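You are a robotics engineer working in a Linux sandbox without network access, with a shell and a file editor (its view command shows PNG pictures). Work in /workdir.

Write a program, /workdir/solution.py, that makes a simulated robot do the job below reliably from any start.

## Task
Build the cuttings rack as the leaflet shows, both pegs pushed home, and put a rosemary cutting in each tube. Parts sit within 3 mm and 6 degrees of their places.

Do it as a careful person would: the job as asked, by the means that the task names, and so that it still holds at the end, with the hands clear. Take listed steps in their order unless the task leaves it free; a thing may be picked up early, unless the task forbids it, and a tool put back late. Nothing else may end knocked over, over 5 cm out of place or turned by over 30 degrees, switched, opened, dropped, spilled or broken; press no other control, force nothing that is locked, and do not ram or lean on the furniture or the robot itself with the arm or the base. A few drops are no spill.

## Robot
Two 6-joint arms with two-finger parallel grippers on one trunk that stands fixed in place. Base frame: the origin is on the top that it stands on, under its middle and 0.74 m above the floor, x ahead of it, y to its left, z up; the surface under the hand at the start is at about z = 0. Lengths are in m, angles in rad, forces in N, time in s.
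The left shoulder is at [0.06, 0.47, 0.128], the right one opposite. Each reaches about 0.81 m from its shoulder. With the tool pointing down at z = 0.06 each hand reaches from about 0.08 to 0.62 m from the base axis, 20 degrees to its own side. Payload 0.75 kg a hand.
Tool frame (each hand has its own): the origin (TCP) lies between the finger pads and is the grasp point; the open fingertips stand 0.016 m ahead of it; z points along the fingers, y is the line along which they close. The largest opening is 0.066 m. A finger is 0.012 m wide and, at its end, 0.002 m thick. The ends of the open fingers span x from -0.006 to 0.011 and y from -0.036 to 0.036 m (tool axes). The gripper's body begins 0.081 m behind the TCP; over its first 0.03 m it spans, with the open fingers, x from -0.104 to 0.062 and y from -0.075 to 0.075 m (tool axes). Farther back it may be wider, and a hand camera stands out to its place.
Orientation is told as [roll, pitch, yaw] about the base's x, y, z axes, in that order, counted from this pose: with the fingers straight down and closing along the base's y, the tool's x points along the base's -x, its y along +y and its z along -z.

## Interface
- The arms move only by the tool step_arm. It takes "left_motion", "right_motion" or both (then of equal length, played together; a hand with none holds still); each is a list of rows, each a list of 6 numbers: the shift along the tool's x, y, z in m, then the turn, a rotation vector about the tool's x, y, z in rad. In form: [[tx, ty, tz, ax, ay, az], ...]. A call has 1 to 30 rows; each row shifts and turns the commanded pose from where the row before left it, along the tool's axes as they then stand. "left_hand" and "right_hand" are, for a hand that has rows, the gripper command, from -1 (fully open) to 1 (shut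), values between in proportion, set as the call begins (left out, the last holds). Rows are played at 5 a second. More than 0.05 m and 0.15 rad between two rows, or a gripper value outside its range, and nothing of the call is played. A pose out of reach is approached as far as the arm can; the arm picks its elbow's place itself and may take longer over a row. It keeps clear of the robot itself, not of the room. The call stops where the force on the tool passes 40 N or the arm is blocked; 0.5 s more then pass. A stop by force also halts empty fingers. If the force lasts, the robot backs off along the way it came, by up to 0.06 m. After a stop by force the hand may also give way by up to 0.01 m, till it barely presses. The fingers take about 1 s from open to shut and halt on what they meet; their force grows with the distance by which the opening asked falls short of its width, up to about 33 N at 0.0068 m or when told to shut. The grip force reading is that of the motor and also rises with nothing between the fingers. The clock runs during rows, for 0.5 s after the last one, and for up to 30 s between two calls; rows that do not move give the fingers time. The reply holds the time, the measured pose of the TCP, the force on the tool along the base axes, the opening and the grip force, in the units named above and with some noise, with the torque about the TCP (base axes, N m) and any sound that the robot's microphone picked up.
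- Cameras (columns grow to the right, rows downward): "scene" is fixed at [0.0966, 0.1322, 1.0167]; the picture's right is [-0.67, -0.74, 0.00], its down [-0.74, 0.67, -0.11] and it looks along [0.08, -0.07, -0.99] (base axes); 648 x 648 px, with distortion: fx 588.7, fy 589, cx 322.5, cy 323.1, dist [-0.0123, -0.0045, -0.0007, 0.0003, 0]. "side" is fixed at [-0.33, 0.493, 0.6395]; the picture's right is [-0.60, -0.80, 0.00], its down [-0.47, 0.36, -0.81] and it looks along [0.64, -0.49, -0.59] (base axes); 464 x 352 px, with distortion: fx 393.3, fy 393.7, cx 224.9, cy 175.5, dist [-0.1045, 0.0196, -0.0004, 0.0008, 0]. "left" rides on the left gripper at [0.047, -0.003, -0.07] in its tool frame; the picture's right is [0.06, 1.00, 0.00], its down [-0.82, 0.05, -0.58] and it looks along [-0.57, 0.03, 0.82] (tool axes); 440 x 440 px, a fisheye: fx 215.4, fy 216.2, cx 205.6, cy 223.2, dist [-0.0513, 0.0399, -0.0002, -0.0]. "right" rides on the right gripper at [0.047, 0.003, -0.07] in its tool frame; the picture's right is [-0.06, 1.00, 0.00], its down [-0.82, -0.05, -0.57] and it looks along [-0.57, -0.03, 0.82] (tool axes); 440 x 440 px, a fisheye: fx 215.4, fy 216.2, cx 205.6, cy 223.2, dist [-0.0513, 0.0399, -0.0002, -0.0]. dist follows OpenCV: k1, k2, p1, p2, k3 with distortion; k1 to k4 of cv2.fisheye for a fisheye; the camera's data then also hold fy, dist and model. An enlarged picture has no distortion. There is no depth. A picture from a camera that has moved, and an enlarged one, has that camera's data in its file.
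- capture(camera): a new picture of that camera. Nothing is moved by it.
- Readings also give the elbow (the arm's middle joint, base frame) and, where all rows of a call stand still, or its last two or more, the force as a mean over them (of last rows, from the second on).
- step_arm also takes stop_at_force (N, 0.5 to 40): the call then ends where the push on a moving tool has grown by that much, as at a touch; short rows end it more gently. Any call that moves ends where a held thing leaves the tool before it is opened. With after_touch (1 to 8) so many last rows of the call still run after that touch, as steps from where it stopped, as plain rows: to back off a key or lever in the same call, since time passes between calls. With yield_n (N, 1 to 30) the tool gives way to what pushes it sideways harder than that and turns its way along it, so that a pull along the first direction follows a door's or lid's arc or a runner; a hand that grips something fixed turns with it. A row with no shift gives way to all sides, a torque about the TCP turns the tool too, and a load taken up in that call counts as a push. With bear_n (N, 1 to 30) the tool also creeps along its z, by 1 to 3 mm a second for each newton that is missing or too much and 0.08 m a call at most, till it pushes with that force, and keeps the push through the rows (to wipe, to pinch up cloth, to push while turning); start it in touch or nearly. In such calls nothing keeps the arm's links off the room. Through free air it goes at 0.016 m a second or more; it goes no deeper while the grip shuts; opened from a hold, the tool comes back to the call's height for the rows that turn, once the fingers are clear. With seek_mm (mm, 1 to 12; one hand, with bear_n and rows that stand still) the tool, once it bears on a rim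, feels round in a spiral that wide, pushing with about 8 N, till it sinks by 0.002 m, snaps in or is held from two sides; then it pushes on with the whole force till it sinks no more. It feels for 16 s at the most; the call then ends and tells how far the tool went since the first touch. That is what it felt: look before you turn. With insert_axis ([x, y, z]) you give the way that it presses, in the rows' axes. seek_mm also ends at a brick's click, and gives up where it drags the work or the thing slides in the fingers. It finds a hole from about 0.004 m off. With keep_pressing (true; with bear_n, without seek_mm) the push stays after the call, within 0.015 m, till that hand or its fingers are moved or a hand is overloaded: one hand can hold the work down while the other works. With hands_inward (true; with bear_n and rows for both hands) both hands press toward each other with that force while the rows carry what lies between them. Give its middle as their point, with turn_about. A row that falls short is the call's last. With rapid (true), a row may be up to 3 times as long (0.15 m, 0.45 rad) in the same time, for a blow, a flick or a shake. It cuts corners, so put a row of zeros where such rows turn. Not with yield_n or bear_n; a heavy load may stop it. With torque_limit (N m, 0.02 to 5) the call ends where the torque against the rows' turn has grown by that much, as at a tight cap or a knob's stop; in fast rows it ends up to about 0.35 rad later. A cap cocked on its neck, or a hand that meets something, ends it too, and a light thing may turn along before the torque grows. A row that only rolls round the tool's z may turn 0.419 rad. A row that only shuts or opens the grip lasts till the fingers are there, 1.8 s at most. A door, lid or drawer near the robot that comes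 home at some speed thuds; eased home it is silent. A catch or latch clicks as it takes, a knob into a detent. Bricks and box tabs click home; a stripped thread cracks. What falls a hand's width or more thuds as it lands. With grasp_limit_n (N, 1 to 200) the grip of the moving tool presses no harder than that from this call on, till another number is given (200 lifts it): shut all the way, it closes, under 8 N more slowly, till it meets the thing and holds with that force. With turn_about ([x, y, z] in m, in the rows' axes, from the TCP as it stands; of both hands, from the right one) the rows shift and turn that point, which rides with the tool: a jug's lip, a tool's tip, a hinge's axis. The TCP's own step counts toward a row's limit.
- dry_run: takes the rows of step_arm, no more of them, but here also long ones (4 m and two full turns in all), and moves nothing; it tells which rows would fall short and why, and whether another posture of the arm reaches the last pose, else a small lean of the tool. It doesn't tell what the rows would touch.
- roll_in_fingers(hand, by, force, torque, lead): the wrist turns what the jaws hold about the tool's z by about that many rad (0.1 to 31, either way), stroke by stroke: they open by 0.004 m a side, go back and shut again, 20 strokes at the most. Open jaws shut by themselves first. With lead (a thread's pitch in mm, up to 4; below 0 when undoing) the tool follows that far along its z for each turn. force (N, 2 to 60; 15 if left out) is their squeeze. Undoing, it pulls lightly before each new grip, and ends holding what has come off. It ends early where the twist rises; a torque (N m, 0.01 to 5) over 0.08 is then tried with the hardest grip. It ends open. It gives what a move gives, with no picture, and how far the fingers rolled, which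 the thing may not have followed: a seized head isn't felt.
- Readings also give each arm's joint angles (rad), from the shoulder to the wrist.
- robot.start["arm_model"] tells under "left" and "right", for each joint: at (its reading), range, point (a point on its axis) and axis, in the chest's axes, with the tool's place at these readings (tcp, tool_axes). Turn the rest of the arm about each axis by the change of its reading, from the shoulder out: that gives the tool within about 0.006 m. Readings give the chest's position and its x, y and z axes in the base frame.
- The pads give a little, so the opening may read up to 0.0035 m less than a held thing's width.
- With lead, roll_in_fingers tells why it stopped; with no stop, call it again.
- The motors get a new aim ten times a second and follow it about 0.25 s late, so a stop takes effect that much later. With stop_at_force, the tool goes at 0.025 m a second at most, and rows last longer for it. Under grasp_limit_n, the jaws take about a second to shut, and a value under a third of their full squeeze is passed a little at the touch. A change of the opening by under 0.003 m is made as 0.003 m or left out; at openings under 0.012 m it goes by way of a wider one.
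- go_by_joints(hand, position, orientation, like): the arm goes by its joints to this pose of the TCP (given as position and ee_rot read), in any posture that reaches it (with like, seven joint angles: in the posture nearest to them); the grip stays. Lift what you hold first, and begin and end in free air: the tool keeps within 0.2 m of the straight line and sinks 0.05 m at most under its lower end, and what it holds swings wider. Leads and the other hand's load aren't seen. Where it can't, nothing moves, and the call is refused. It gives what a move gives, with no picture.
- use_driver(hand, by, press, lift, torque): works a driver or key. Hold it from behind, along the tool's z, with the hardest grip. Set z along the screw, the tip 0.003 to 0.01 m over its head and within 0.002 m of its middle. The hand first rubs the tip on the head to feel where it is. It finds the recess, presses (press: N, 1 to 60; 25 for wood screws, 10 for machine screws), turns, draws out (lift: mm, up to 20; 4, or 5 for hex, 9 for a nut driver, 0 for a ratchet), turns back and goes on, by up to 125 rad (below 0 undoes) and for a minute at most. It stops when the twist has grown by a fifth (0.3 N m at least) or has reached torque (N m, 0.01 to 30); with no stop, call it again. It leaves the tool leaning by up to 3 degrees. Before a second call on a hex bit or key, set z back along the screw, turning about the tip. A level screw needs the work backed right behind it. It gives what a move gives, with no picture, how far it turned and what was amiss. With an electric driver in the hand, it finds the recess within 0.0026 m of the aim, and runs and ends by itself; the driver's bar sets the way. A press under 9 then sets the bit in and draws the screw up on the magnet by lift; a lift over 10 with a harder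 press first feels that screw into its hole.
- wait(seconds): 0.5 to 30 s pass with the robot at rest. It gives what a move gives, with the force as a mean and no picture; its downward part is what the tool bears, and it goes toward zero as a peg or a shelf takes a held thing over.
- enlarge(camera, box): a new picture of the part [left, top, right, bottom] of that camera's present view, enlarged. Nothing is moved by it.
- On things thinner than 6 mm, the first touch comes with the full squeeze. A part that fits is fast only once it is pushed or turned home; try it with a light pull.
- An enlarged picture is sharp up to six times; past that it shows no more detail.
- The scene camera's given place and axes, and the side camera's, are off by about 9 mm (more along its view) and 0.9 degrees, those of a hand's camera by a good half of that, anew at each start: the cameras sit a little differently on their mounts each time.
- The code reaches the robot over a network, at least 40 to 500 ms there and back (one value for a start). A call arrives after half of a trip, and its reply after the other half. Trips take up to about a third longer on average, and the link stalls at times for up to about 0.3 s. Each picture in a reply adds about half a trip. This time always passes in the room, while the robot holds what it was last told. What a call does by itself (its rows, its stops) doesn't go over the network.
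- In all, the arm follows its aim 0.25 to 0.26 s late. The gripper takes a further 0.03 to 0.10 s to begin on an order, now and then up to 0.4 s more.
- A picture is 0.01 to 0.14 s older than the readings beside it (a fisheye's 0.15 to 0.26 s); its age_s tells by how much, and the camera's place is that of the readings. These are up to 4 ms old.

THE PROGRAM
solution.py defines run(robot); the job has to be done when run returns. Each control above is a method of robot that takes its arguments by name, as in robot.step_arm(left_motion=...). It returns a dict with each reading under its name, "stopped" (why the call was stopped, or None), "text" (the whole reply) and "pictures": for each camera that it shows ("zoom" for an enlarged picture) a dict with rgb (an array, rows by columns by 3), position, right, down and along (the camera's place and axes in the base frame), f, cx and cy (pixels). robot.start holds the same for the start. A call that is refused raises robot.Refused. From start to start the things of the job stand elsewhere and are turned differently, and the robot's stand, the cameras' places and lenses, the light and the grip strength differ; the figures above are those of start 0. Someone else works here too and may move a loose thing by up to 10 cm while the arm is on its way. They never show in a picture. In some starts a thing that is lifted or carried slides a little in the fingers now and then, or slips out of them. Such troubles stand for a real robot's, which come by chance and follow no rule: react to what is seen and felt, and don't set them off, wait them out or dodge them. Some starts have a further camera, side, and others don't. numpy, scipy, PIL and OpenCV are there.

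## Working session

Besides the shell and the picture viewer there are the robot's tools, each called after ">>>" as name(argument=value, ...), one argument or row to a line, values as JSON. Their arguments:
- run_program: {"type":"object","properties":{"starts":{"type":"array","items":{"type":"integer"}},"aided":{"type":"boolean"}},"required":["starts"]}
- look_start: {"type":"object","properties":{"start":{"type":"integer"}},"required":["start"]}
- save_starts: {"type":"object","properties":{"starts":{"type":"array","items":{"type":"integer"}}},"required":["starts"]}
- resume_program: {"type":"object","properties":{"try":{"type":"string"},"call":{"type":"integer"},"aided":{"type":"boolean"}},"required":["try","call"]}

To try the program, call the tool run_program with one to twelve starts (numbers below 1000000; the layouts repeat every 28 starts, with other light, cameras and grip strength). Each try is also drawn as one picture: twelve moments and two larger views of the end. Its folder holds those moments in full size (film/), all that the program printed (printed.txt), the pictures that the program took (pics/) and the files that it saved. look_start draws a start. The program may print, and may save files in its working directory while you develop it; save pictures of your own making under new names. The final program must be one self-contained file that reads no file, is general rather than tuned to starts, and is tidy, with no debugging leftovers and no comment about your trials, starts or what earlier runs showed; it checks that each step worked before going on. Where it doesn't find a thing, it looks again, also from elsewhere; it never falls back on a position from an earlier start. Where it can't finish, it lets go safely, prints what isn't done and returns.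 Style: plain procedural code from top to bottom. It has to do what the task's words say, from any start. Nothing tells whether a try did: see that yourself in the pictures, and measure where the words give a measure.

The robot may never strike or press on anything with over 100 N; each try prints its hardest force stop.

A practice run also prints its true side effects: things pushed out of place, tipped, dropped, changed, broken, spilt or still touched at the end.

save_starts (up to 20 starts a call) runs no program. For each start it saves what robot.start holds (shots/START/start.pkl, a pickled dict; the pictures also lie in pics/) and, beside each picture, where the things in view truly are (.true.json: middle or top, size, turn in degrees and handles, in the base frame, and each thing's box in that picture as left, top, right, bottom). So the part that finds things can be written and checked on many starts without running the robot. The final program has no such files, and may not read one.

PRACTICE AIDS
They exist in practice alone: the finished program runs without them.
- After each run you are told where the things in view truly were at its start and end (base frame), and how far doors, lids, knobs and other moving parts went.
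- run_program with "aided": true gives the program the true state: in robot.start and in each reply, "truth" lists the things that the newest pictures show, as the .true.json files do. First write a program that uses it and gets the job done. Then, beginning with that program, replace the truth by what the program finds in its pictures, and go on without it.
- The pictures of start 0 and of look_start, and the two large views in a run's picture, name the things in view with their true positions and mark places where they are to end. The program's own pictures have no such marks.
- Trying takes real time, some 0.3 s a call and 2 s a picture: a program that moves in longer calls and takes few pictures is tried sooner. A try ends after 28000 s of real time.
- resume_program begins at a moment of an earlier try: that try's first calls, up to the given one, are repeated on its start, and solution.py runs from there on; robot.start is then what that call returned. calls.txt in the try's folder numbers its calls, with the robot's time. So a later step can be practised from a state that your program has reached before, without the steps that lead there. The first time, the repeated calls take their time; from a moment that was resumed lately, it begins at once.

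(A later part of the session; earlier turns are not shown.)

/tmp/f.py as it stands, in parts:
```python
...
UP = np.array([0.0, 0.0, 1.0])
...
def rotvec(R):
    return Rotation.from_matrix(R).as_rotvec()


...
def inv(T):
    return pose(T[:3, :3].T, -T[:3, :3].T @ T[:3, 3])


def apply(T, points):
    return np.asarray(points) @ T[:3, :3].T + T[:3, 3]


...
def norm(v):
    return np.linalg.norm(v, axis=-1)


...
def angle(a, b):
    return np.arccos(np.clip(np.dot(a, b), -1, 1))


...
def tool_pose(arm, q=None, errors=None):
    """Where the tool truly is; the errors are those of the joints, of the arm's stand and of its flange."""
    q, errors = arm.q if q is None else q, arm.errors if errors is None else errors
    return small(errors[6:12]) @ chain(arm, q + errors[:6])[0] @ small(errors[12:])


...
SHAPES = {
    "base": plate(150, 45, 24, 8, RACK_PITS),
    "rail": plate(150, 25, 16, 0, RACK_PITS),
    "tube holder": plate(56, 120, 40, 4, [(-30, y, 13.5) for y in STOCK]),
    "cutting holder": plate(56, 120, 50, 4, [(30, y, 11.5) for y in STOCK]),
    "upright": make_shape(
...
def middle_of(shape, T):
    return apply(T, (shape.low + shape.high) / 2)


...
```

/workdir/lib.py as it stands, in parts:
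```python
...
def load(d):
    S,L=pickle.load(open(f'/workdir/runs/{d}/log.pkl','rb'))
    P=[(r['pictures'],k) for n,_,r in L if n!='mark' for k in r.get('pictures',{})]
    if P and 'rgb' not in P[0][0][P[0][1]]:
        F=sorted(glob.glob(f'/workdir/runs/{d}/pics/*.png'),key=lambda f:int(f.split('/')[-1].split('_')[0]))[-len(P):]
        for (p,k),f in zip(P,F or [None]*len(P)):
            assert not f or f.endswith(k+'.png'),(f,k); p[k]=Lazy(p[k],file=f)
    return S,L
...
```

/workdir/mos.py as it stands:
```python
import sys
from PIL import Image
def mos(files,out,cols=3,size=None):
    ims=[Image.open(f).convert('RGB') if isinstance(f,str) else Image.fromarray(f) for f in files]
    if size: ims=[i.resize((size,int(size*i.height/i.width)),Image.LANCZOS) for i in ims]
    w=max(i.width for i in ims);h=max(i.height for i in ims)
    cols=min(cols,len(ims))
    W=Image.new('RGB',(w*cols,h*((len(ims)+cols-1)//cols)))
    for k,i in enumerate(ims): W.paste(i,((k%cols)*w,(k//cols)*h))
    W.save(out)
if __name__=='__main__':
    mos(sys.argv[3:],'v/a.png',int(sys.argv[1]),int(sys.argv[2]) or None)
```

View /workdir/v/a.png

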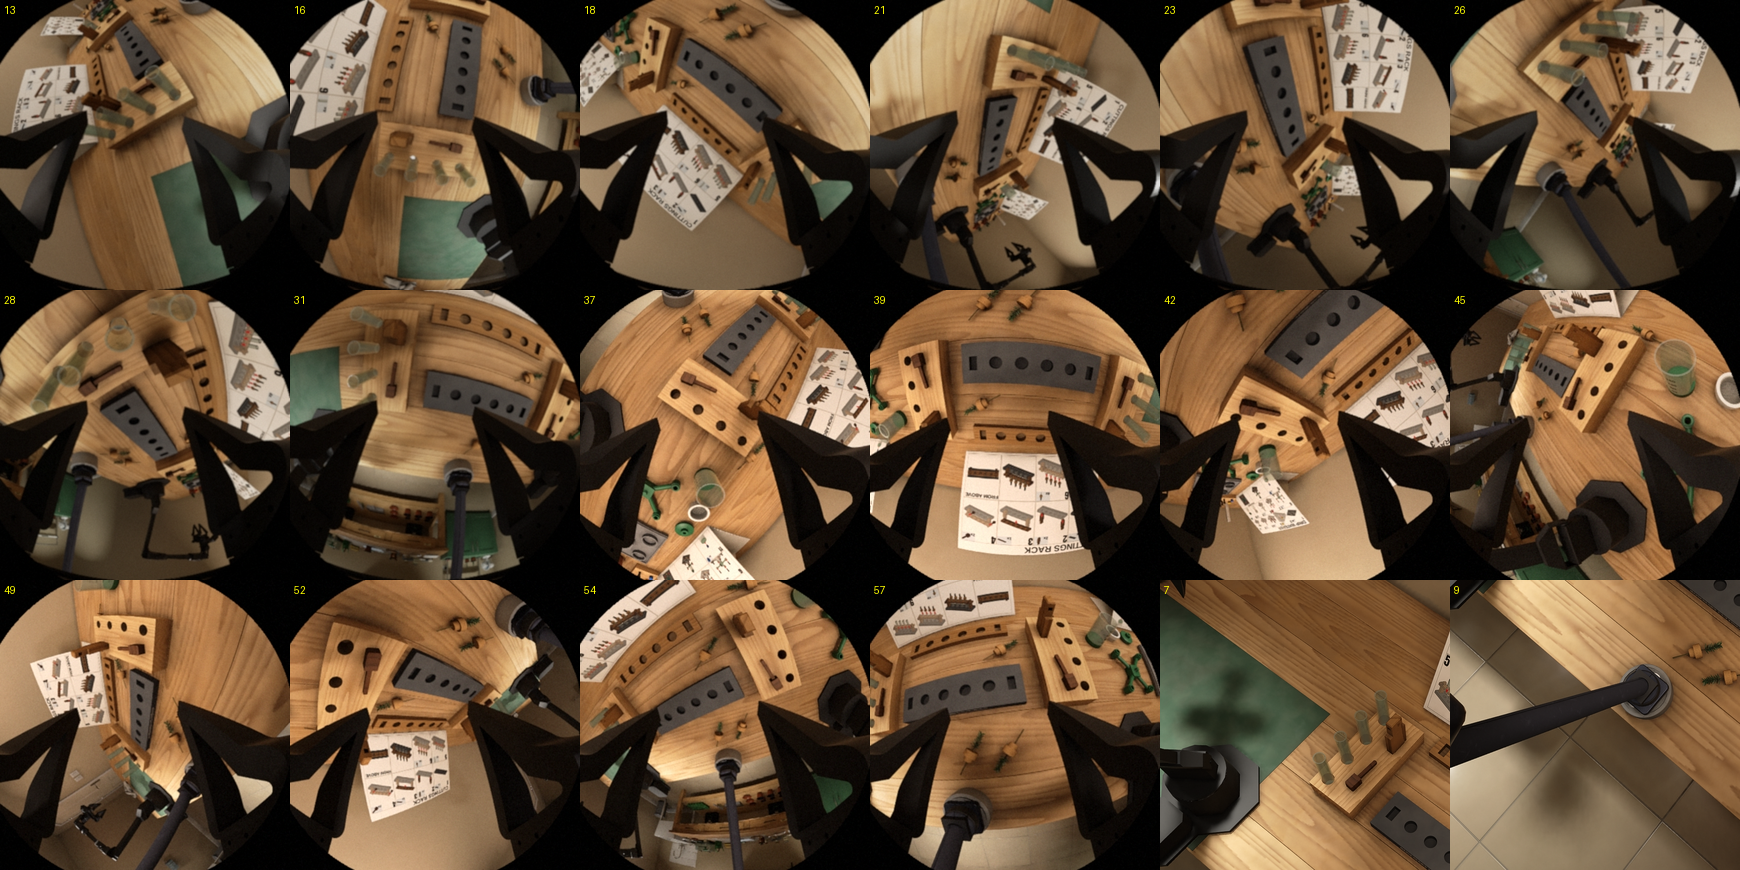

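```bash
cd /workdir && sed -n 1,40p src/p9_handling.py; grep -n "def sample" -A12 src/p3*.py; grep -n "def in_sight" -A16 src/p3*.py; grep -n "def get_ready" -A24 src/pz*.py; grep -n "hand_picture(job, arm, " src/*.py
```

```text
# ---------------------------------------------------------------- measuring from the hand

def held_pose(arm):
    return tool_pose(arm) @ arm.in_tool


def in_hand(job):
    return [(arm.held.shape, held_pose(arm)) for arm in job.arms if arm.held]


def look_down(job, point, distance, radius=None):
    """A picture of a point from above, taken by a free hand, from another side each time; with a radius, enlarged."""
    found = vantage(job, point, distance)
    if found is None:
        return None
    set_fingers(job, found[0], WIDEST)
    travel(job, *found)
    return hand_picture(job, found[0], point, radius)


def looks_down(job, count, point, distance, radius=None):
    return [pic for _ in range(count) if (pic := look_down(job, point, distance, radius))]


def mouth_found(job, tube):
    """Gives a lying tube back once enlarged pictures of both its ends have told which is the open one."""
    pics = [pic for end in apply(tube.pose, [0 * UP, 0.125 * UP]) for pic in looks_down(job, 3, end, 0.18, 0.04)]
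    ways = tube.pose, tube.pose @ pose(rx(np.pi), 0.125 * UP)
    spread = doubt(0.0015, 0.0015, 0.005, 0.005)
    scores = [[appraise(job, [pic], "tube", T, spread, [tube])[0] for pic in pics] for T in ways]
    DEBUG('press', 'mouth', np.round(scores, 2).tolist(), tube.pose)
    tube.pose = ways[np.sum(scores, 1).argmax()]
    return tube


def look_over(job, part):
    """Looks at a loose part and at the room round it from two more sides."""
    pics = looks_down(job, 2, middle_of(part.shape, part.pose), 0.25)
    map_clutter(job, pics)
    spread = doubt(0.004, 0.001, 0.02, 0.1)
42:def sample(image, pixels):
43-    at = np.asarray(pixels, np.float32)
44-    return cv2.remap(image, at[..., 0], at[..., 1], cv2.INTER_LINEAR, borderMode=cv2.BORDER_REPLICATE)
45-
46-
47-def cut_out(pic, point, radius, pixel_size=0.0):
48-    """The part of a picture around a point, scaled down where its pixels are finer than pixel_size there."""
49-    per_metre = pic.focus[0] / norm(point - pic.camera[:3, 3])
50-    middle, half, size = project(pic, point), 1.3 * radius * per_metre, np.array(pic.rgb.shape[1::-1])
51-    low, high = np.clip(middle - half, 0, size - 16).astype(int), np.clip(middle + half, 16, size).astype(int)
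52-    rgb = pic.rgb[low[1]:max(high[1], low[1] + 16), low[0]:max(high[0], low[0] + 16)]
53-    scale = 1 / max(1.0, pixel_size * per_metre)
54-    rgb = cv2.resize(rgb, None, fx=scale, fy=scale, interpolation=cv2.INTER_AREA)
87:def in_sight(pic, points, others):
88-    """Which points the picture shows, with neither the fingers nor the other things in the way."""
89-    seen = in_picture(pic, project(pic, points))
90-    for shape, T in [*((blind, pic.camera @ at) for blind, at in pic.blinds), *others]:
91-        seen &= ~hidden(shape, apply(inv(T), points), apply(inv(T), pic.camera[:3, 3]), 0.002)
92-    return seen
93-
94-
95-def visible_edges(pic, camera, shape, T, others):
96-    """The edge points of the shape at T that the camera sees: the points, their pixels and the edges' normals."""
97-    points, ways = outline(shape, apply(inv(T), camera[:3, 3]))
98-    seen = inv(camera) @ T
99-    X = apply(seen, points)
100-    pixels = to_pixel(pic, X)
101-    along = to_pixel(pic, apply(seen, points + 1e-4 * ways)) - pixels
102-    keep = np.flatnonzero((X[:, 2] > 0.01) & in_picture(pic, pixels) & (norm(along) > 2.5e-5 * pic.focus[0] / norm(X)))
103-    blinds = [(blind, camera @ at) for blind, at in pic.blinds]
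29:def get_ready(job):
30-    """Finds the parts, calibrates both arms and maps what else stands on the table."""
31-    job.parts, job.first_scene = [], (pic := scene_picture(job))
32-    for kind in ("leaflet", *PLATES):
33-        find(job, pic, kind)
34-    look_around(job, "base")
35-    if not loose(job, "base"):
36-        raise Setback("the base is not to be seen")
37-    job.parts = [part for part in job.parts if part.kind in PLATES]
38-    level_scene_camera(job, pic)
39-    find_mast(job, pic)
40-    job.base = loose(job, "base")[0]
41-    job.base.state = "set"
42-    for kind in WANTED:
43-        find(job, pic, kind)
44-    pics = [pic] + [seen for arm in job.arms for seen in calibrate(job, arm)]
45-    map_clutter(job, pics)
46-    face_the_lettering(job, pics)
47-    job.ready = True
48-
49-
50-def find_rack(job, pic):
51-    """Finds the rack again, by its rail once that is on: where it was, near by or anywhere on the table."""
52-    was, firm, fits = job.base.pose, [job.base] + [spot.part for spot in job.places[:3] if spot.part], []
53-    kind, rest = ("rail", job.places[2].pose) if job.places[2].part else ("base", np.eye(4))
src/p5_looking.py:3:def hand_picture(job, arm, around=None, radius=None):
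```

```bash
cd /workdir && grep -n "caught\|setback" runs/040_start138/debug.txt runs/040_start141/debug.txt | cut -c1-150; grep -n "plan rail" -B3 -A22 runs/040_start141/debug.txt | cut -c1-190 | head -60
```

```text
runs/040_start138/debug.txt:119:123 t285 caught rail 35.13
runs/040_start138/debug.txt:179:196 t417 setback the peg is not where it was
runs/040_start138/debug.txt:328:376 t796 caught tube 85.60
runs/040_start138/debug.txt:338:383 t809 caught tube 86.32
runs/040_start138/debug.txt:354:396 t832 caught tube 25.48
runs/040_start138/debug.txt:364:403 t847 caught tube 90.38
runs/040_start138/debug.txt:374:410 t860 caught tube 90.30
runs/040_start138/debug.txt:383:416 t871 caught tube 92.79
runs/040_start138/debug.txt:396:426 t890 caught tube 64.62
runs/040_start138/debug.txt:415:442 t920 caught tube 10.88
runs/040_start138/debug.txt:425:449 t933 caught tube 87.36
runs/040_start138/debug.txt:426:449 t933 setback the left arm cannot follow a straight line there
runs/040_start138/debug.txt:506:529 t1099 caught tube 11.14
runs/040_start141/debug.txt:123:127 t287 caught rail 16.70
runs/040_start141/debug.txt:129:132 t296 caught rail 16.85
runs/040_start141/debug.txt:138:140 t309 caught rail 16.68
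runs/040_start141/debug.txt:144:145 t317 caught rail 16.80
runs/040_start141/debug.txt:296:330 t670 caught tube 11.61
runs/040_start141/debug.txt:305:336 t680 caught tube 94.29
runs/040_start141/debug.txt:362:396 t776 caught tube 11.69
runs/040_start141/debug.txt:378:409 t799 caught tube 85.64
runs/040_start141/debug.txt:406:434 t840 caught tube 11.40
97-96 t237 grip upright [0.76, 0.76] [-0.06  0.01  0.05] [ 0.    0.19 -0.02]
98-101 t245 rack 0.74 599 [-0.27 -0.37  0.8  -0.02 -0.03 -0.02]
99-101 t245 seat upright [0.74, 0.58, 0.51] [ 0.22 -0.25 -0.19] [-0.13 -0.11 -0.26]
100:101 t245 plan rail 0.00 left 0.00 0.00 None
101-104 t251 look rail 0.74 [ 0.51  0.25 -0.02] [-0.05 -0.02 -0.  ]
102-107 t255 look rail 0.73 [ 0.29  0.04 -0.12] [-0.03 -0.03  0.  ]
103-110 t261 arrive [ 0.07 -1.44  0.89]
104-111 t263 closed 49.30
105-113 t265 grip rail [0.81, 0.82] [-0.35  0.03 -0.88] [-0.08 -0.25  0.18]
106-115 t269 grip rail [0.86, 0.86] [0.   0.   0.01] [ 0.   -0.01  0.01]
107-115 t269 rack 0.58 165 [ 0.59 -0.23  0.13 -0.01  0.   -0.07]
108-115 t269 taker 0.50 91 [ 0.22  0.15 -0.09  0.   -0.    0.07]
109-116 t272 bring 49.00 F [2.03 1.61 2.5 ] [3.29 2.65] [5.24 1.06 1.  ]
110-117 t272 grip rail [0.85, 0.85] [ 0.01  0.   -0.01] [-0.04  0.01  0.  ]
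111-117 t272 rack 0.56 154 [-0.26  0.05  0.01  0.   -0.   -0.05]
112-117 t272 taker 0.59 65 [-0.28 -0.06  0.02 -0.    0.   -0.06]
113-118 t275 bring 44.00 F [ 1.54 -0.65  0.18] [1.13 1.92] [4.66 1.27 0.4 ]
114-119 t277 bring 40.00 F [-0.46  0.35 -1.28] [-1.15  0.69] [3.02 1.74 0.8 ]
115-120 t279 bring 34.00 T [0.04 0.45 0.15] [0.27 0.68] [-0.72 -0.69 -0.1 ]
116-121 t280 bring 30.00 T [-0.2   0.38  0.88] [1.24 0.58] [1.63 0.04 1.5 ]
117-122 t280 grip rail [0.84, 0.84] [-0.    0.02 -0.02] [-0.08  0.03  0.  ]
118-123 t283 bring 24.00 T [0.27 0.49 1.17] [1.33 0.82] [ 0.61 -0.61  0.5 ]
119-124 t285 bring 20.00 T [0.15 0.49 0.7 ] [1.11 0.71] [0.83 0.78 1.  ]
120-125 t285 grip rail [0.81, 0.81] [ 0.01  0.01 -0.  ] [-0.01 -0.03 -0.02]
121-126 t287 bring 13.00 T [0.66 0.68 3.55] [3.71 1.04] [ 0.94 -0.46 10.7 ]
122-127 t287 grip rail [0.84, 0.83] [-0.01 -0.    0.02] [-0.01 -0.   -0.01]
```

```bash
cd /workdir && sed -n '312,450p' runs/040_start138/debug.txt | cut -c1-140; grep -n "DEBUG('bring'" src/p9*.py; grep -n "DEBUG('grip'" src/p9*.py
```

```text
364 t770 grip tube [0.51, 0.53, 0.25, 0.2, 0.3, 0.23, 0.45, 0.53, 0.55, 0.53, 0.26, 0.2, 0.22, 0.15, 0.23] [-0.84  0.09 -1.43] [-0.08 -1.07 
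366 t776 grip tube [0.43, 0.54, 0.27, 0.25, 0.25, 0.21, 0.42, 0.49, 0.51, 0.52, 0.44, 0.16, 0.18, 0.22, 0.23] [-3.74 -0.56  7.67] [ 0.28  0.
366 t776 rack 0.68 368 [ 0.23 -0.34 -0.22 -0.    0.02 -0.05]
366 t776 taker 0.74 189 [ 0.07  0.02 -0.06 -0.01 -0.01  0.03]
367 t780 bring 104.00 F [1.84 1.3  1.72] [1.72 2.25] [ 9.13 -1.07  3.  ]
368 t780 grip tube [0.52, 0.52, 0.3, 0.29, 0.28, 0.31, 0.27, 0.52, 0.52, 0.51, 0.48, 0.19, 0.15, 0.26, 0.19] [0.03 0.18 0.13] [ 0.13  0.25 -
368 t780 rack 0.67 377 [ 0.35 -0.12 -0.42  0.    0.02  0.06]
368 t780 taker 0.74 198 [ 0.06 -0.02 -0.05 -0.01 -0.02  0.02]
369 t785 bring 99.00 F [ 0.18 -1.69  0.56] [0.56 1.7 ] [ 9.22 -0.1   3.4 ]
370 t787 bring 95.00 F [ 0.57 -0.85  0.95] [0.95 1.02] [-0.4  -0.92  1.4 ]
371 t789 bring 104.00 F [-0.6  -0.27 -1.37] [-1.37  0.66] [-7.35  0.78 -3.8 ]
372 t791 bring 99.00 F [ 0.68 -0.32  2.56] [2.56 0.75] [ 4.69 -1.24  3.3 ]
373 t792 bring 95.00 F [ 0.08 -0.35 -0.87] [-0.87  0.36] [ 7.54 -0.65  2.9 ]
374 t794 bring 89.00 T [ 0.25 -0.69 -1.06] [-1.06  0.74] [ 5.1  -0.09  1.4 ]
375 t796 bring 82.00 T [ 2.59 -0.34  3.25] [3.25 2.61] [ 8.2  -1.93  9.2 ]
376 t796 grip tube [0.56, 0.54] [-0.3  -0.09 -0.43] [ 0.13  1.39 -0.02]
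376 t796 caught tube 85.60
377 t799 bring 104.00 T [-2.4  -0.12 -1.04] [-1.04  2.4 ] [ 0.47 -0.04 -3.8 ]
378 t799 grip tube [0.54, 0.55, 0.28, 0.24, 0.3, 0.16, 0.49, 0.55, 0.55, 0.55, 0.48, 0.4, 0.18, 0.21, 0.16] [0.13 0.16 0.07] [ 0.2  -0.42 -0
378 t799 rack 0.63 390 [-0.25  0.24 -0.47  0.    0.    0.07]
378 t799 taker 0.70 186 [-0.    0.02 -0.05 -0.   -0.02 -0.01]
379 t804 bring 99.00 F [ 0.06 -0.18  0.59] [0.59 0.19] [ 1.27 -0.14  2.51]
380 t805 bring 95.00 F [-0.26  0.43 -0.82] [-0.82  0.51] [-0.37  1.01  1.39]
381 t807 bring 89.00 T [ 0.3  -0.49  0.16] [0.16 0.58] [ 3.6  -0.06  2.63]
382 t809 bring 82.00 T [ 2.85 -0.81  3.66] [3.66 2.96] [ 8.4  -0.79  9.36]
383 t809 grip tube [0.54, 0.53] [-0.21  0.07 -0.78] [-0.02  1.38 -0.  ]
383 t809 caught tube 86.32
384 t812 bring 104.00 T [-1.63 -0.29 -2.59] [-2.59  1.66] [ 0.68  0.21 -2.6 ]
385 t812 grip tube [0.52, 0.53, 0.3, 0.25, 0.25, 0.23, 0.45, 0.52, 0.53, 0.5, 0.39, 0.38, 0.19, 0.18, 0.19] [ 0.01 -0.13  0.18] [-0.1  -1.16
385 t812 rack 0.63 378 [-0.05  0.15 -0.55  0.01  0.   -0.02]
385 t812 taker 0.70 192 [ 0.   -0.01 -0.06 -0.01 -0.01 -0.02]
386 t816 bring 99.00 F [-1.02 -0.24  1.04] [1.04 1.05] [-3.42 -0.39  0.2 ]
387 t818 bring 95.00 F [ 0.47 -0.8   0.55] [0.55 0.93] [1.67 0.08 3.3 ]
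388 t820 bring 89.00 T [-0.38 -0.24  1.63] [1.63 0.45] [ 3.26 -0.35  2.49]
389 t822 bring 82.00 T [ 0.54 -0.09  2.15] [2.15 0.54] [ 4.73 -0.37  3.09]
390 t822 grip tube [0.51, 0.5] [0.3  0.09 0.33] [ 0.35 -0.43 -0.11]
391 t824 bring 70.00 T [ 0.31 -1.19  0.41] [0.41 1.23] [1.54 0.27 2.  ]
392 t826 bring 55.00 T [-0.03 -0.5  -0.58] [-0.58  0.5 ] [1.59 0.36 2.4 ]
393 t828 bring 35.00 T [ 0.74 -0.7  -0.26] [-0.26  1.02] [ 0.8  -1.27  2.89]
394 t830 bring 25.00 T [ 0.39 -0.34  0.16] [0.16 0.52] [ 2.5  -0.27  2.89]
395 t832 bring 19.00 T [ 0.74 -0.37 -0.03] [-0.03  0.83] [1.28 0.41 2.9 ]
396 t832 grip tube [0.41, 0.44] [ 1.96  0.02 -5.23] [ 0.24 -7.96 -0.05]
396 t832 caught tube 25.48
397 t836 bring 104.00 T [-1.29 -0.07 -1.83] [-1.83  1.3 ] [-7.94  0.59 -3.92]
398 t836 grip tube [0.49, 0.49, 0.26, 0.26, 0.29, 0.31, 0.29, 0.51, 0.48, 0.51, 0.52, 0.2, 0.18, 0.18, 0.25] [0.34 0.12 0.39] [-0.67 -3.18  
398 t836 rack 0.62 410 [-0.09  0.52 -0.64 -0.   -0.01 -0.05]
398 t836 taker 0.71 188 [-0.    0.05 -0.06 -0.01 -0.01  0.03]
399 t842 bring 99.00 F [-1.47  0.18 -2.12] [-2.12  1.49] [-9.85  0.26 -5.1 ]
400 t843 bring 95.00 F [ 0.5   0.34 -1.4 ] [-1.4  0.6] [ 6.14 -0.74  3.54]
401 t845 bring 89.00 T [ 0.06 -1.29  1.29] [1.29 1.29] [ 9.83 -1.52  4.41]
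402 t847 bring 82.00 T [ 2.11 -1.17  8.26] [8.26 2.41] [ 8.3  -0.39  8.01]
403 t847 grip tube [0.46, 0.42] [-0.12 -0.32 -0.16] [ 0.93  0.86 -0.05]
403 t847 caught tube 90.38
404 t850 bring 104.00 T [-0.75  0.91 -0.34] [-0.34  1.18] [-9.08  1.   -5.37]
405 t850 grip tube [0.5, 0.49, 0.23, 0.27, 0.29, 0.29, 0.24, 0.54, 0.48, 0.49, 0.41, 0.26, 0.2, 0.23, 0.23] [ 0.07  0.23 -0.03] [-0.4  -1.02
405 t850 rack 0.59 392 [-0.18 -0.19 -0.42 -0.   -0.02 -0.09]
405 t850 taker 0.63 161 [-0.11  0.01 -0.06 -0.01 -0.    0.03]
406 t855 bring 99.00 F [-0.27 -0.54  1.25] [1.25 0.61] [-6.48  0.78 -3.52]
407 t856 bring 95.00 F [ 0.31 -0.52  0.65] [0.65 0.61] [10.72 -0.96  3.7 ]
408 t858 bring 89.00 T [ 0.5  -0.44  0.86] [0.86 0.67] [10.52 -0.65  5.7 ]
409 t860 bring 82.00 T [ 1.43 -0.32  7.91] [7.91 1.46] [ 9.06 -1.94  8.87]
410 t860 grip tube [0.47, 0.48] [-0.18  0.   -0.37] [ 0.11 -0.52 -0.01]
410 t860 caught tube 90.30
411 t863 bring 104.00 T [-1.35  1.73 -2.53] [-2.53  2.2 ] [ 1.67  0.21 -2.03]
412 t863 grip tube [0.43, 0.49, 0.31, 0.28, 0.31, 0.23, 0.29, 0.52, 0.47, 0.46, 0.49, 0.31, 0.19, 0.18, 0.23] [ 1.38  0.16 -2.77] [-0.2   0.
412 t863 rack 0.65 408 [ 0.32  0.21 -0.2  -0.01 -0.02  0.13]
412 t863 taker 0.71 184 [-0.02  0.06 -0.05 -0.01 -0.01  0.02]
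413 t867 bring 99.00 F [ 0.53  0.41 -2.09] [-2.09  0.67] [10.03 -1.01  2.3 ]
414 t869 bring 95.00 F [0.36 0.4  0.41] [0.41 0.53] [ 9.07 -1.5   2.51]
415 t871 bring 89.00 T [-0.26  0.62  3.83] [3.83 0.67] [ 8.96 -0.75  4.42]
416 t871 grip tube [0.47, 0.48] [-0.58 -0.14  0.19] [ 0.1  -1.01 -0.  ]
416 t871 caught tube 92.79
417 t874 bring 104.00 T [-1.7   1.44 -0.54] [-0.54  2.22] [-9.71  1.35 -5.38]
418 t874 grip tube [0.45, 0.55, 0.25, 0.26, 0.28, 0.36, 0.28, 0.49, 0.55, 0.49, 0.5, 0.36, 0.21, 0.18, 0.23] [1.62 0.45 0.39] [-0.91  4.52  
418 t874 rack 0.65 392 [-0.3   0.1  -0.4  -0.01 -0.01 -0.06]
418 t874 taker 0.71 175 [-0.03  0.06 -0.05 -0.02 -0.01  0.03]
419 t880 bring 99.00 F [0.12 1.74 0.02] [0.02 1.74] [10.11 -0.66  3.87]
420 t881 bring 95.00 F [0.45 0.21 0.04] [0.04 0.5 ] [ 9.92 -1.02  3.07]
421 t883 bring 89.00 T [0.03 0.32 1.33] [1.33 0.32] [10.85 -1.99  3.89]
422 t885 bring 82.00 T [-0.31  0.29  1.23] [1.23 0.42] [9.04 0.26 2.55]
423 t885 grip tube [0.37, 0.47] [-2.38 -0.42  2.28] [ 0.52 -5.02 -0.03]
424 t888 bring 70.00 T [-1.58  0.23  0.45] [0.45 1.6 ] [-8.18  0.62 -4.06]
425 t890 bring 55.00 T [0.18 0.22 4.37] [4.37 0.28] [ 8.43 -0.43  2.55]
426 t890 grip tube [0.25, 0.38] [ 2.14  0.39 -3.38] [ 0.27 -9.16 -0.02]
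426 t890 caught tube 64.62
427 t895 bring 104.00 T [-1.92  1.06 -1.13] [-1.13  2.2 ] [-12.21   0.85  -5.83]
428 t895 grip tube [0.6, 0.61, 0.24, 0.28, 0.39, 0.34, 0.35, 0.61, 0.62, 0.61, 0.34, 0.2, 0.21, 0.19, 0.24] [ 2.24 -0.1   1.18] [0.16 0.31 0
428 t895 rack 0.65 346 [ 0.11  0.14 -0.51 -0.01 -0.01  0.11]
428 t895 taker 0.69 129 [ 0.08  0.09 -0.1  -0.02  0.01 -0.06]
429 t900 bring 99.00 F [1.02 1.27 0.46] [0.46 1.63] [-6.94  1.51 -2.06]
430 t901 bring 95.00 F [-0.53  0.5  -2.66] [-2.66  0.73] [ 0.49 -0.16  0.  ]
431 t903 bring 89.00 T [-0.31  0.65  0.22] [0.22 0.72] [13.84 -1.85  4.24]
432 t905 bring 82.00 T [-0.07  0.6  -0.29] [-0.29  0.61] [14.06 -1.64  4.94]
433 t905 grip tube [0.65, 0.64] [ 0.03  0.02 -0.09] [-0.01 -0.23 -0.  ]
434 t908 bring 70.00 T [-0.09  0.91  0.29] [0.29 0.92] [13.11 -0.88  4.94]
435 t910 bring 55.00 T [-0.41  1.02  0.17] [0.17 1.1 ] [13.25 -1.48  2.64]
436 t912 bring 35.00 T [0.48 1.33 0.67] [0.67 1.42] [12.2  -0.68  3.13]
437 t914 bring 25.00 T [-0.03  1.2   0.76] [0.76 1.2 ] [12.19 -1.33  1.73]
438 t916 bring 19.00 T [ 0.52  1.45 -1.24] [-1.24  1.54] [ 8.46 -1.44  2.18]
439 t916 grip tube [0.59, 0.6] [ 0.13  0.01 -0.06] [ 0.02 -0.34  0.  ]
440 t918 bring 13.00 T [0.65 1.35 0.43] [0.43 1.5 ] [-3.25  0.33 -0.23]
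441 t920 bring 7.00 T [1.81 1.09 3.73] [3.73 2.11] [6.07 0.22 2.98]
442 t920 grip tube [0.6, 0.61] [ 0.05  0.01 -0.16] [ 0.03 -0.24  0.  ]
442 t920 caught tube 10.88
443 t925 bring 104.00 T [-1.78  0.45  1.29] [1.29 1.83] [-11.     0.78  -4.01]
444 t925 grip tube [0.63, 0.63] [-0.02  0.02  0.09] [-0.01 -1.21 -0.  ]
444 t925 rack 0.61 369 [-0.01 -0.2  -0.19 -0.01  0.   -0.03]
444 t925 taker 0.62 146 [ 0.05  0.06 -0.09 -0.02  0.   -0.04]
445 t927 bring 99.00 F [-2.26 -0.8   1.7 ] [1.7  2.39] [-9.18  0.34 -3.76]
446 t929 bring 95.00 F [0.21 0.47 0.93] [0.93 0.51] [12.34 -0.84  4.17]
447 t931 bring 89.00 T [ 0.19  0.41 -1.29] [-1.29  0.45] [13.79 -0.94  4.64]
448 t933 bring 82.00 T [1.07 0.25 5.4 ] [5.4  1.09] [11.29 -1.88  8.31]
449 t933 grip tube [0.65, 0.63] [-0.07 -0.02  0.06] [-0.16  0.35 -0.02]
449 t933 caught tube 87.36
449 t933 setback the left arm cannot follow a straight line there
456 t945 findrack [0.84, 0.43, 0.42, 0.43, 0.43, 0.22, 0.3, 0.22, 0.21] [ 0.39 -0.91  0.41]
456 t945 survey cutting holder 0.96
456 t945 survey tube holder 0.89
456 t945 survey leaflet 0.89
456 t945 survey tank 0.70
456 t945 survey tube 0.60
456 t945 survey cutting 0.76
456 t945 survey cutting 0.76
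456 t945 survey cutting 0.73
456 t945 survey cutting 0.64
459 t960 rack 0.72 568 [-0.07 -0.22 -0.36 -0.02  0.03  0.13]
459 t960 seat peg [0.56, 0.41, 0.37] [ 0.36 -0.29  1.05] [0.23 0.23 0.22]
459 t960 seat peg [0.0, -0.04, -0.04] [0. 0. 0.] [0. 0. 0.]
459 t960 seat tube [0.08, 0.04, 0.22, -0.04] [ 0.65 -1.17 13.92] [-0.18 -0.1   0.  ]
459 t960 seat tube [0.22, 0.18, 0.24, -0.04] [-0.47 -0.56 13.71] [-0.08  0.07  0.  ]
463 t971 rack 0.79 444 [-0.56  0.42 -0.25  0.01  0.01 -0.1 ]
463 t971 seat peg [0.69, 0.65, 0.61] [-0.45 -0.48  1.17] [ 0.47 -0.38 -0.12]
463 t971 seat tube [0.72, 0.5, 0.5, -0.04] [-0.39  0.41  0.07] [0.62 0.5  0.  ]
463 t971 seat tube [0.7, 0.55, 0.49, -0.04] [-0.14  0.22  0.11] [-0.05 -0.05 -0.  ]
468 t990 grip tube [0.65, 0.66] [ 0.14 -0.   -0.16] [-0.23  0.46 -0.03]
468 t990 rack 0.62 607 [ 0.3   0.09 -0.03 -0.03 -0.02  0.03]
468 t990 taker 0.70 276 [-0.09  0.24  0.01 -0.03  0.    0.  ]
469 t993 bring 104.00 F [-0.54 -0.8  -1.24] [-1.24  0.96] [-3.85  9.85  2.69]
470 t993 grip tube [0.64, 0.64] [-0.01  0.01  0.02] [ 0.07 -0.15  0.01]
277:    DEBUG('bring', height * 1000, 'T' if touching else 'F', (inv(target) @ held_pose(arm))[:3, 3] * 1000, np.array(progress(job, arm, goal, height)) * 1000, job.robot.last[arm.name + '_force'] @ goal[:3, :3])
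94:    DEBUG('grip', arm.held.kind, [round(float(f[1]), 2) for f in fits], (in_tool @ inv(arm.in_tool) @ pose(p=arm.hold.pad))[:3, 3] * 1000 - arm.hold.pad * 1000, np.degrees(rotvec((in_tool @ inv(arm.in_tool))[:3, :3])))
```

```bash
cd /workdir && cat > o4.py <<'E'
from lib import *
d=sys.argv[1]; lo,hi=int(sys.argv[2]),int(sys.argv[3])
S,L=load(d); n=0; truth=None
for name,k,r in L:
    if name!='mark':
        n+=1
        if r.get('truth'): truth=r['truth']
    elif k[0]=='grip' and k[1]=='tube' and lo<=n<=hi:
        a=[Record(**a) for a in r['arms'] if a['held']][0]; T=tool_pose(a)@a.in_tool; c=middle_of(SHAPES['tube'],T)
        t=min([t for t in truth if t['name']=='clear tube'],key=lambda t:norm(np.array(t['centre'])-c))
        base=[P for kk,s,P in r['parts'] if kk=='base'][0]; tb=[u for u in truth if u['name']=='slate base']
        off=base[:3,3]+[0,0,0.012]-np.array(tb[0]['centre']) if tb else np.zeros(3)
        print(n,k[2][:2],'est tilt %.1f'%np.degrees(angle(T[:3,2],UP)),'true',t['tilt'],'centre err',((c-off-t['centre'])*1000).round(1),'pad height %.1f'%(1000*apply(inv(a.in_tool),a.hold.pad)[2]),'swing %.1f'%np.degrees(rotvec((a.in_tool@inv(a.hold.in_tool))[:3,:3])[1]), t.get('foot_top_z'))
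E
python o4.py 040_start138 280 540
```

```text
282 [0.47, 0.48] est tilt 0.2 true 0 centre err [ 5.2 -1.2 -0.7] pad height 109.3 swing 0.0 [0.078, 0.204]
284 [0.55, 0.56] est tilt 0.3 true 1 centre err [-1.8 -0.5  0.2] pad height 108.5 swing -0.2 [0.116, 0.241]
286 [0.61, 0.61] est tilt 0.5 true 0 centre err [-1.7 -0.4 -0.1] pad height 108.1 swing -0.5 [0.115, 0.24]
291 [0.55, 0.47] est tilt 0.2 true 1 centre err [-1.2  0.6  0.9] pad height 107.9 swing -0.6 [0.09, 0.215]
297 [0.51, 0.35] est tilt 0.2 true 0 centre err [-1.5  0.6  0.2] pad height 108.0 swing -0.1 [0.027, 0.152]
300 [0.51, 0.51] est tilt 0.2 true 1 centre err [-1.5  0.2  0.7] pad height 107.9 swing -0.7 [0.016, 0.142]
302 [0.52, 0.51] est tilt 0.4 true 1 centre err [-1.5  1.   0. ] pad height 108.1 swing -0.3 [0.012, 0.138]
304 [0.57, 0.6] est tilt 0.1 true 1 centre err [-0.9  0.1  0.2] pad height 107.9 swing -1.1 [0.008, 0.133]
306 [0.61, 0.62] est tilt 0.7 true 1 centre err [-0.5  0.4  0.1] pad height 107.7 swing -1.8 [0.008, 0.133]
323 [0.55, 0.58] est tilt 0.5 true 0 centre err [ 4.4  0.7 -1.8] pad height 110.4 swing 0.0 [0.079, 0.204]
325 [0.51, 0.49] est tilt 0.3 true 1 centre err [-0.6 -0.1 -0.6] pad height 109.3 swing -0.5 [0.116, 0.241]
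327 [0.54, 0.53] est tilt 0.3 true 0 centre err [-0.5 -0.2  0.3] pad height 108.9 swing -0.6 [0.113, 0.239]
332 [0.53, 0.53] est tilt 0.1 true 1 centre err [ 0.3 -0.2  0.8] pad height 108.8 swing -0.6 [0.088, 0.213]
338 [0.62, 0.47] est tilt 0.0 true 1 centre err [ 0.1 -0.6 -0.1] pad height 108.7 swing -1.1 [0.026, 0.151]
341 [0.62, 0.62] est tilt 0.3 true 1 centre err [ 0.1 -0.1  0.2] pad height 108.9 swing -1.2 [0.014, 0.139]
343 [0.62, 0.61] est tilt 0.4 true 1 centre err [ 0.3 -0.5  0.8] pad height 108.9 swing -1.3 [0.011, 0.136]
345 [0.65, 0.65] est tilt 0.6 true 1 centre err [-0.3 -0.4  0.1] pad height 108.8 swing -1.5 [0.008, 0.133]
347 [0.62, 0.61] est tilt 0.6 true 1 centre err [-0.1 -0.8  0.2] pad height 108.7 swing -1.4 [0.008, 0.133]
364 [0.51, 0.53] est tilt 0.9 true 0 centre err [ 4.  -0.4 -1.9] pad height 109.8 swing 0.0 [0.08, 0.205]
366 [0.43, 0.54] est tilt 0.4 true 1 centre err [ 0.8  0.2 -0.4] pad height 108.2 swing -1.1 [0.116, 0.241]
368 [0.52, 0.52] est tilt 0.3 true 1 centre err [ 2.5 -4.6 -6.8] pad height 114.7 swing -0.6 [0.12, 0.245]
376 [0.56, 0.54] est tilt 0.7 true 1 centre err [ 2.1 -5.7 -6.3] pad height 114.9 swing -0.3 [0.1, 0.225]
378 [0.54, 0.55] est tilt 0.9 true 1 centre err [ 1.6 -3.6 -6.6] pad height 114.4 swing 1.0 [0.117, 0.243]
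383 [0.54, 0.53] est tilt 0.2 true 1 centre err [ 1.9 -5.4 -5.9] pad height 114.5 swing 0.6 [0.1, 0.225]
385 [0.52, 0.53] est tilt 0.8 true 2 centre err [ 1.  -3.1 -6.1] pad height 113.7 swing 2.0 [0.115, 0.241]
390 [0.51, 0.5] est tilt 0.6 true 2 centre err [ 1.8 -3.3 -5.4] pad height 113.8 swing 0.8 [0.097, 0.223]
396 [0.41, 0.44] est tilt 0.6 true 4 centre err [ 1.1 -3.  -5.6] pad height 114.2 swing 0.4 [0.032, 0.159]
398 [0.49, 0.49] est tilt 0.7 true 1 centre err [ 1.2 -3.  -1.4] pad height 109.3 swing -7.5 [0.111, 0.237]
403 [0.46, 0.42] est tilt 1.6 true 3 centre err [ 3.8 -6.2 -1.3] pad height 109.7 swing -10.7 [0.099, 0.226]
405 [0.5, 0.49] est tilt 1.4 true 5 centre err [ 2.4 -5.6 -1.9] pad height 109.6 swing -9.9 [0.112, 0.24]
410 [0.47, 0.48] est tilt 0.4 true 5 centre err [ 3.7 -5.7 -1.7] pad height 109.5 swing -10.9 [0.099, 0.226]
412 [0.43, 0.49] est tilt 0.6 true 4 centre err [ 3.1 -5.9 -2.1] pad height 109.2 swing -11.4 [0.11, 0.237]
416 [0.47, 0.48] est tilt 1.4 true 4 centre err [ 2.5 -4.6  1.3] pad height 106.5 swing -11.3 [0.099, 0.226]
418 [0.45, 0.55] est tilt 1.2 true 7 centre err [ 3.3 -6.4 -0.1] pad height 106.6 swing -12.3 [0.11, 0.238]
423 [0.37, 0.47] est tilt 1.1 true 1 centre err [ 1.1 -0.8  0.7] pad height 107.2 swing -7.8 [0.091, 0.216]
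426 [0.25, 0.38] est tilt 0.9 true 3 centre err [ 1.3 -1.5 -2.2] pad height 109.4 swing -12.8 [0.068, 0.195]
428 [0.6, 0.61] est tilt 1.0 true 1 centre err [ 1.9 -1.9  1.3] pad height 105.8 swing -21.9 [0.109, 0.235]
433 [0.65, 0.64] est tilt 1.1 true 1 centre err [ 0.2 -0.5  1.1] pad height 106.7 swing -21.6 [0.088, 0.214]
439 [0.59, 0.6] est tilt 1.0 true 1 centre err [-0.  -0.5  1.1] pad height 106.6 swing -21.9 [0.024, 0.15]
442 [0.6, 0.61] est tilt 0.8 true 1 centre err [ 0.  -0.6  1.1] pad height 106.5 swing -22.2 [0.017, 0.143]
444 [0.63, 0.63] est tilt 1.1 true 2 centre err [-0.5  0.2  1.6] pad height 106.4 swing -22.4 [0.112, 0.237]
449 [0.65, 0.63] est tilt 2.1 true 1 centre err [ 0.5 -0.7  0.8] pad height 106.5 swing -23.7 [0.094, 0.22]
468 [0.65, 0.66] est tilt 0.2 true 1 centre err [-0.4 -0.2  0.7] pad height 106.5 swing -23.3 [0.12, 0.246]
470 [0.64, 0.64] est tilt 0.2 true 0 centre err [-0.   0.1  0.3] pad height 106.4 swing -22.8 [0.11, 0.235]
475 [0.65, 0.64] est tilt 0.1 true 0 centre err [-0.3  0.5 -0.1] pad height 106.4 swing -23.0 [0.09, 0.215]
481 [0.5, 0.55] est tilt 0.4 true 0 centre err [-0.   0.1  0.2] pad height 106.3 swing -23.1 [0.027, 0.152]
484 [0.59, 0.62] est tilt 0.2 true 0 centre err [-1.1  0.9  0.3] pad height 106.5 swing -23.6 [0.015, 0.14]
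486 [0.56, 0.59] est tilt 0.2 true 0 centre err [-1.  -0.2  0.2] pad height 106.7 swing -25.0 [0.011, 0.136]
488 [0.61, 0.61] est tilt 0.5 true 0 centre err [-0.3 -0.1 -0.2] pad height 106.4 swing -25.7 [0.008, 0.133]
505 [0.51, 0.61] est tilt 0.2 true 0 centre err [ 4.2  1.4 -0.8] pad height 109.4 swing 0.0 [0.079, 0.204]
507 [0.48, 0.43] est tilt 0.4 true 0 centre err [1.  0.8 0.3] pad height 108.9 swing -0.7 [0.12, 0.245]
509 [0.55, 0.57] est tilt 0.3 true 1 centre err [1.6 0.5 1.2] pad height 109.0 swing -1.1 [0.111, 0.237]
520 [0.55, 0.55] est tilt 0.3 true 1 centre err [ 3.  -1.2 -0.3] pad height 109.5 swing -1.9 [0.09, 0.216]
526 [0.55, 0.41] est tilt 0.1 true 1 centre err [ 2.5 -0.5 -0.1] pad height 109.5 swing -2.5 [0.027, 0.153]
529 [0.62, 0.64] est tilt 0.8 true 2 centre err [ 2.5 -1.6 -0. ] pad height 109.4 swing -2.2 [0.018, 0.144]
531 [0.49, 0.52] est tilt 0.8 true 1 centre err [ 0.4  0.4 -0.5] pad height 108.8 swing -0.4 [0.11, 0.235]
536 [0.55, 0.55] est tilt 0.3 true 0 centre err [ 1.4 -0.3 -0.2] pad height 108.7 swing -2.1 [0.091, 0.216]
```

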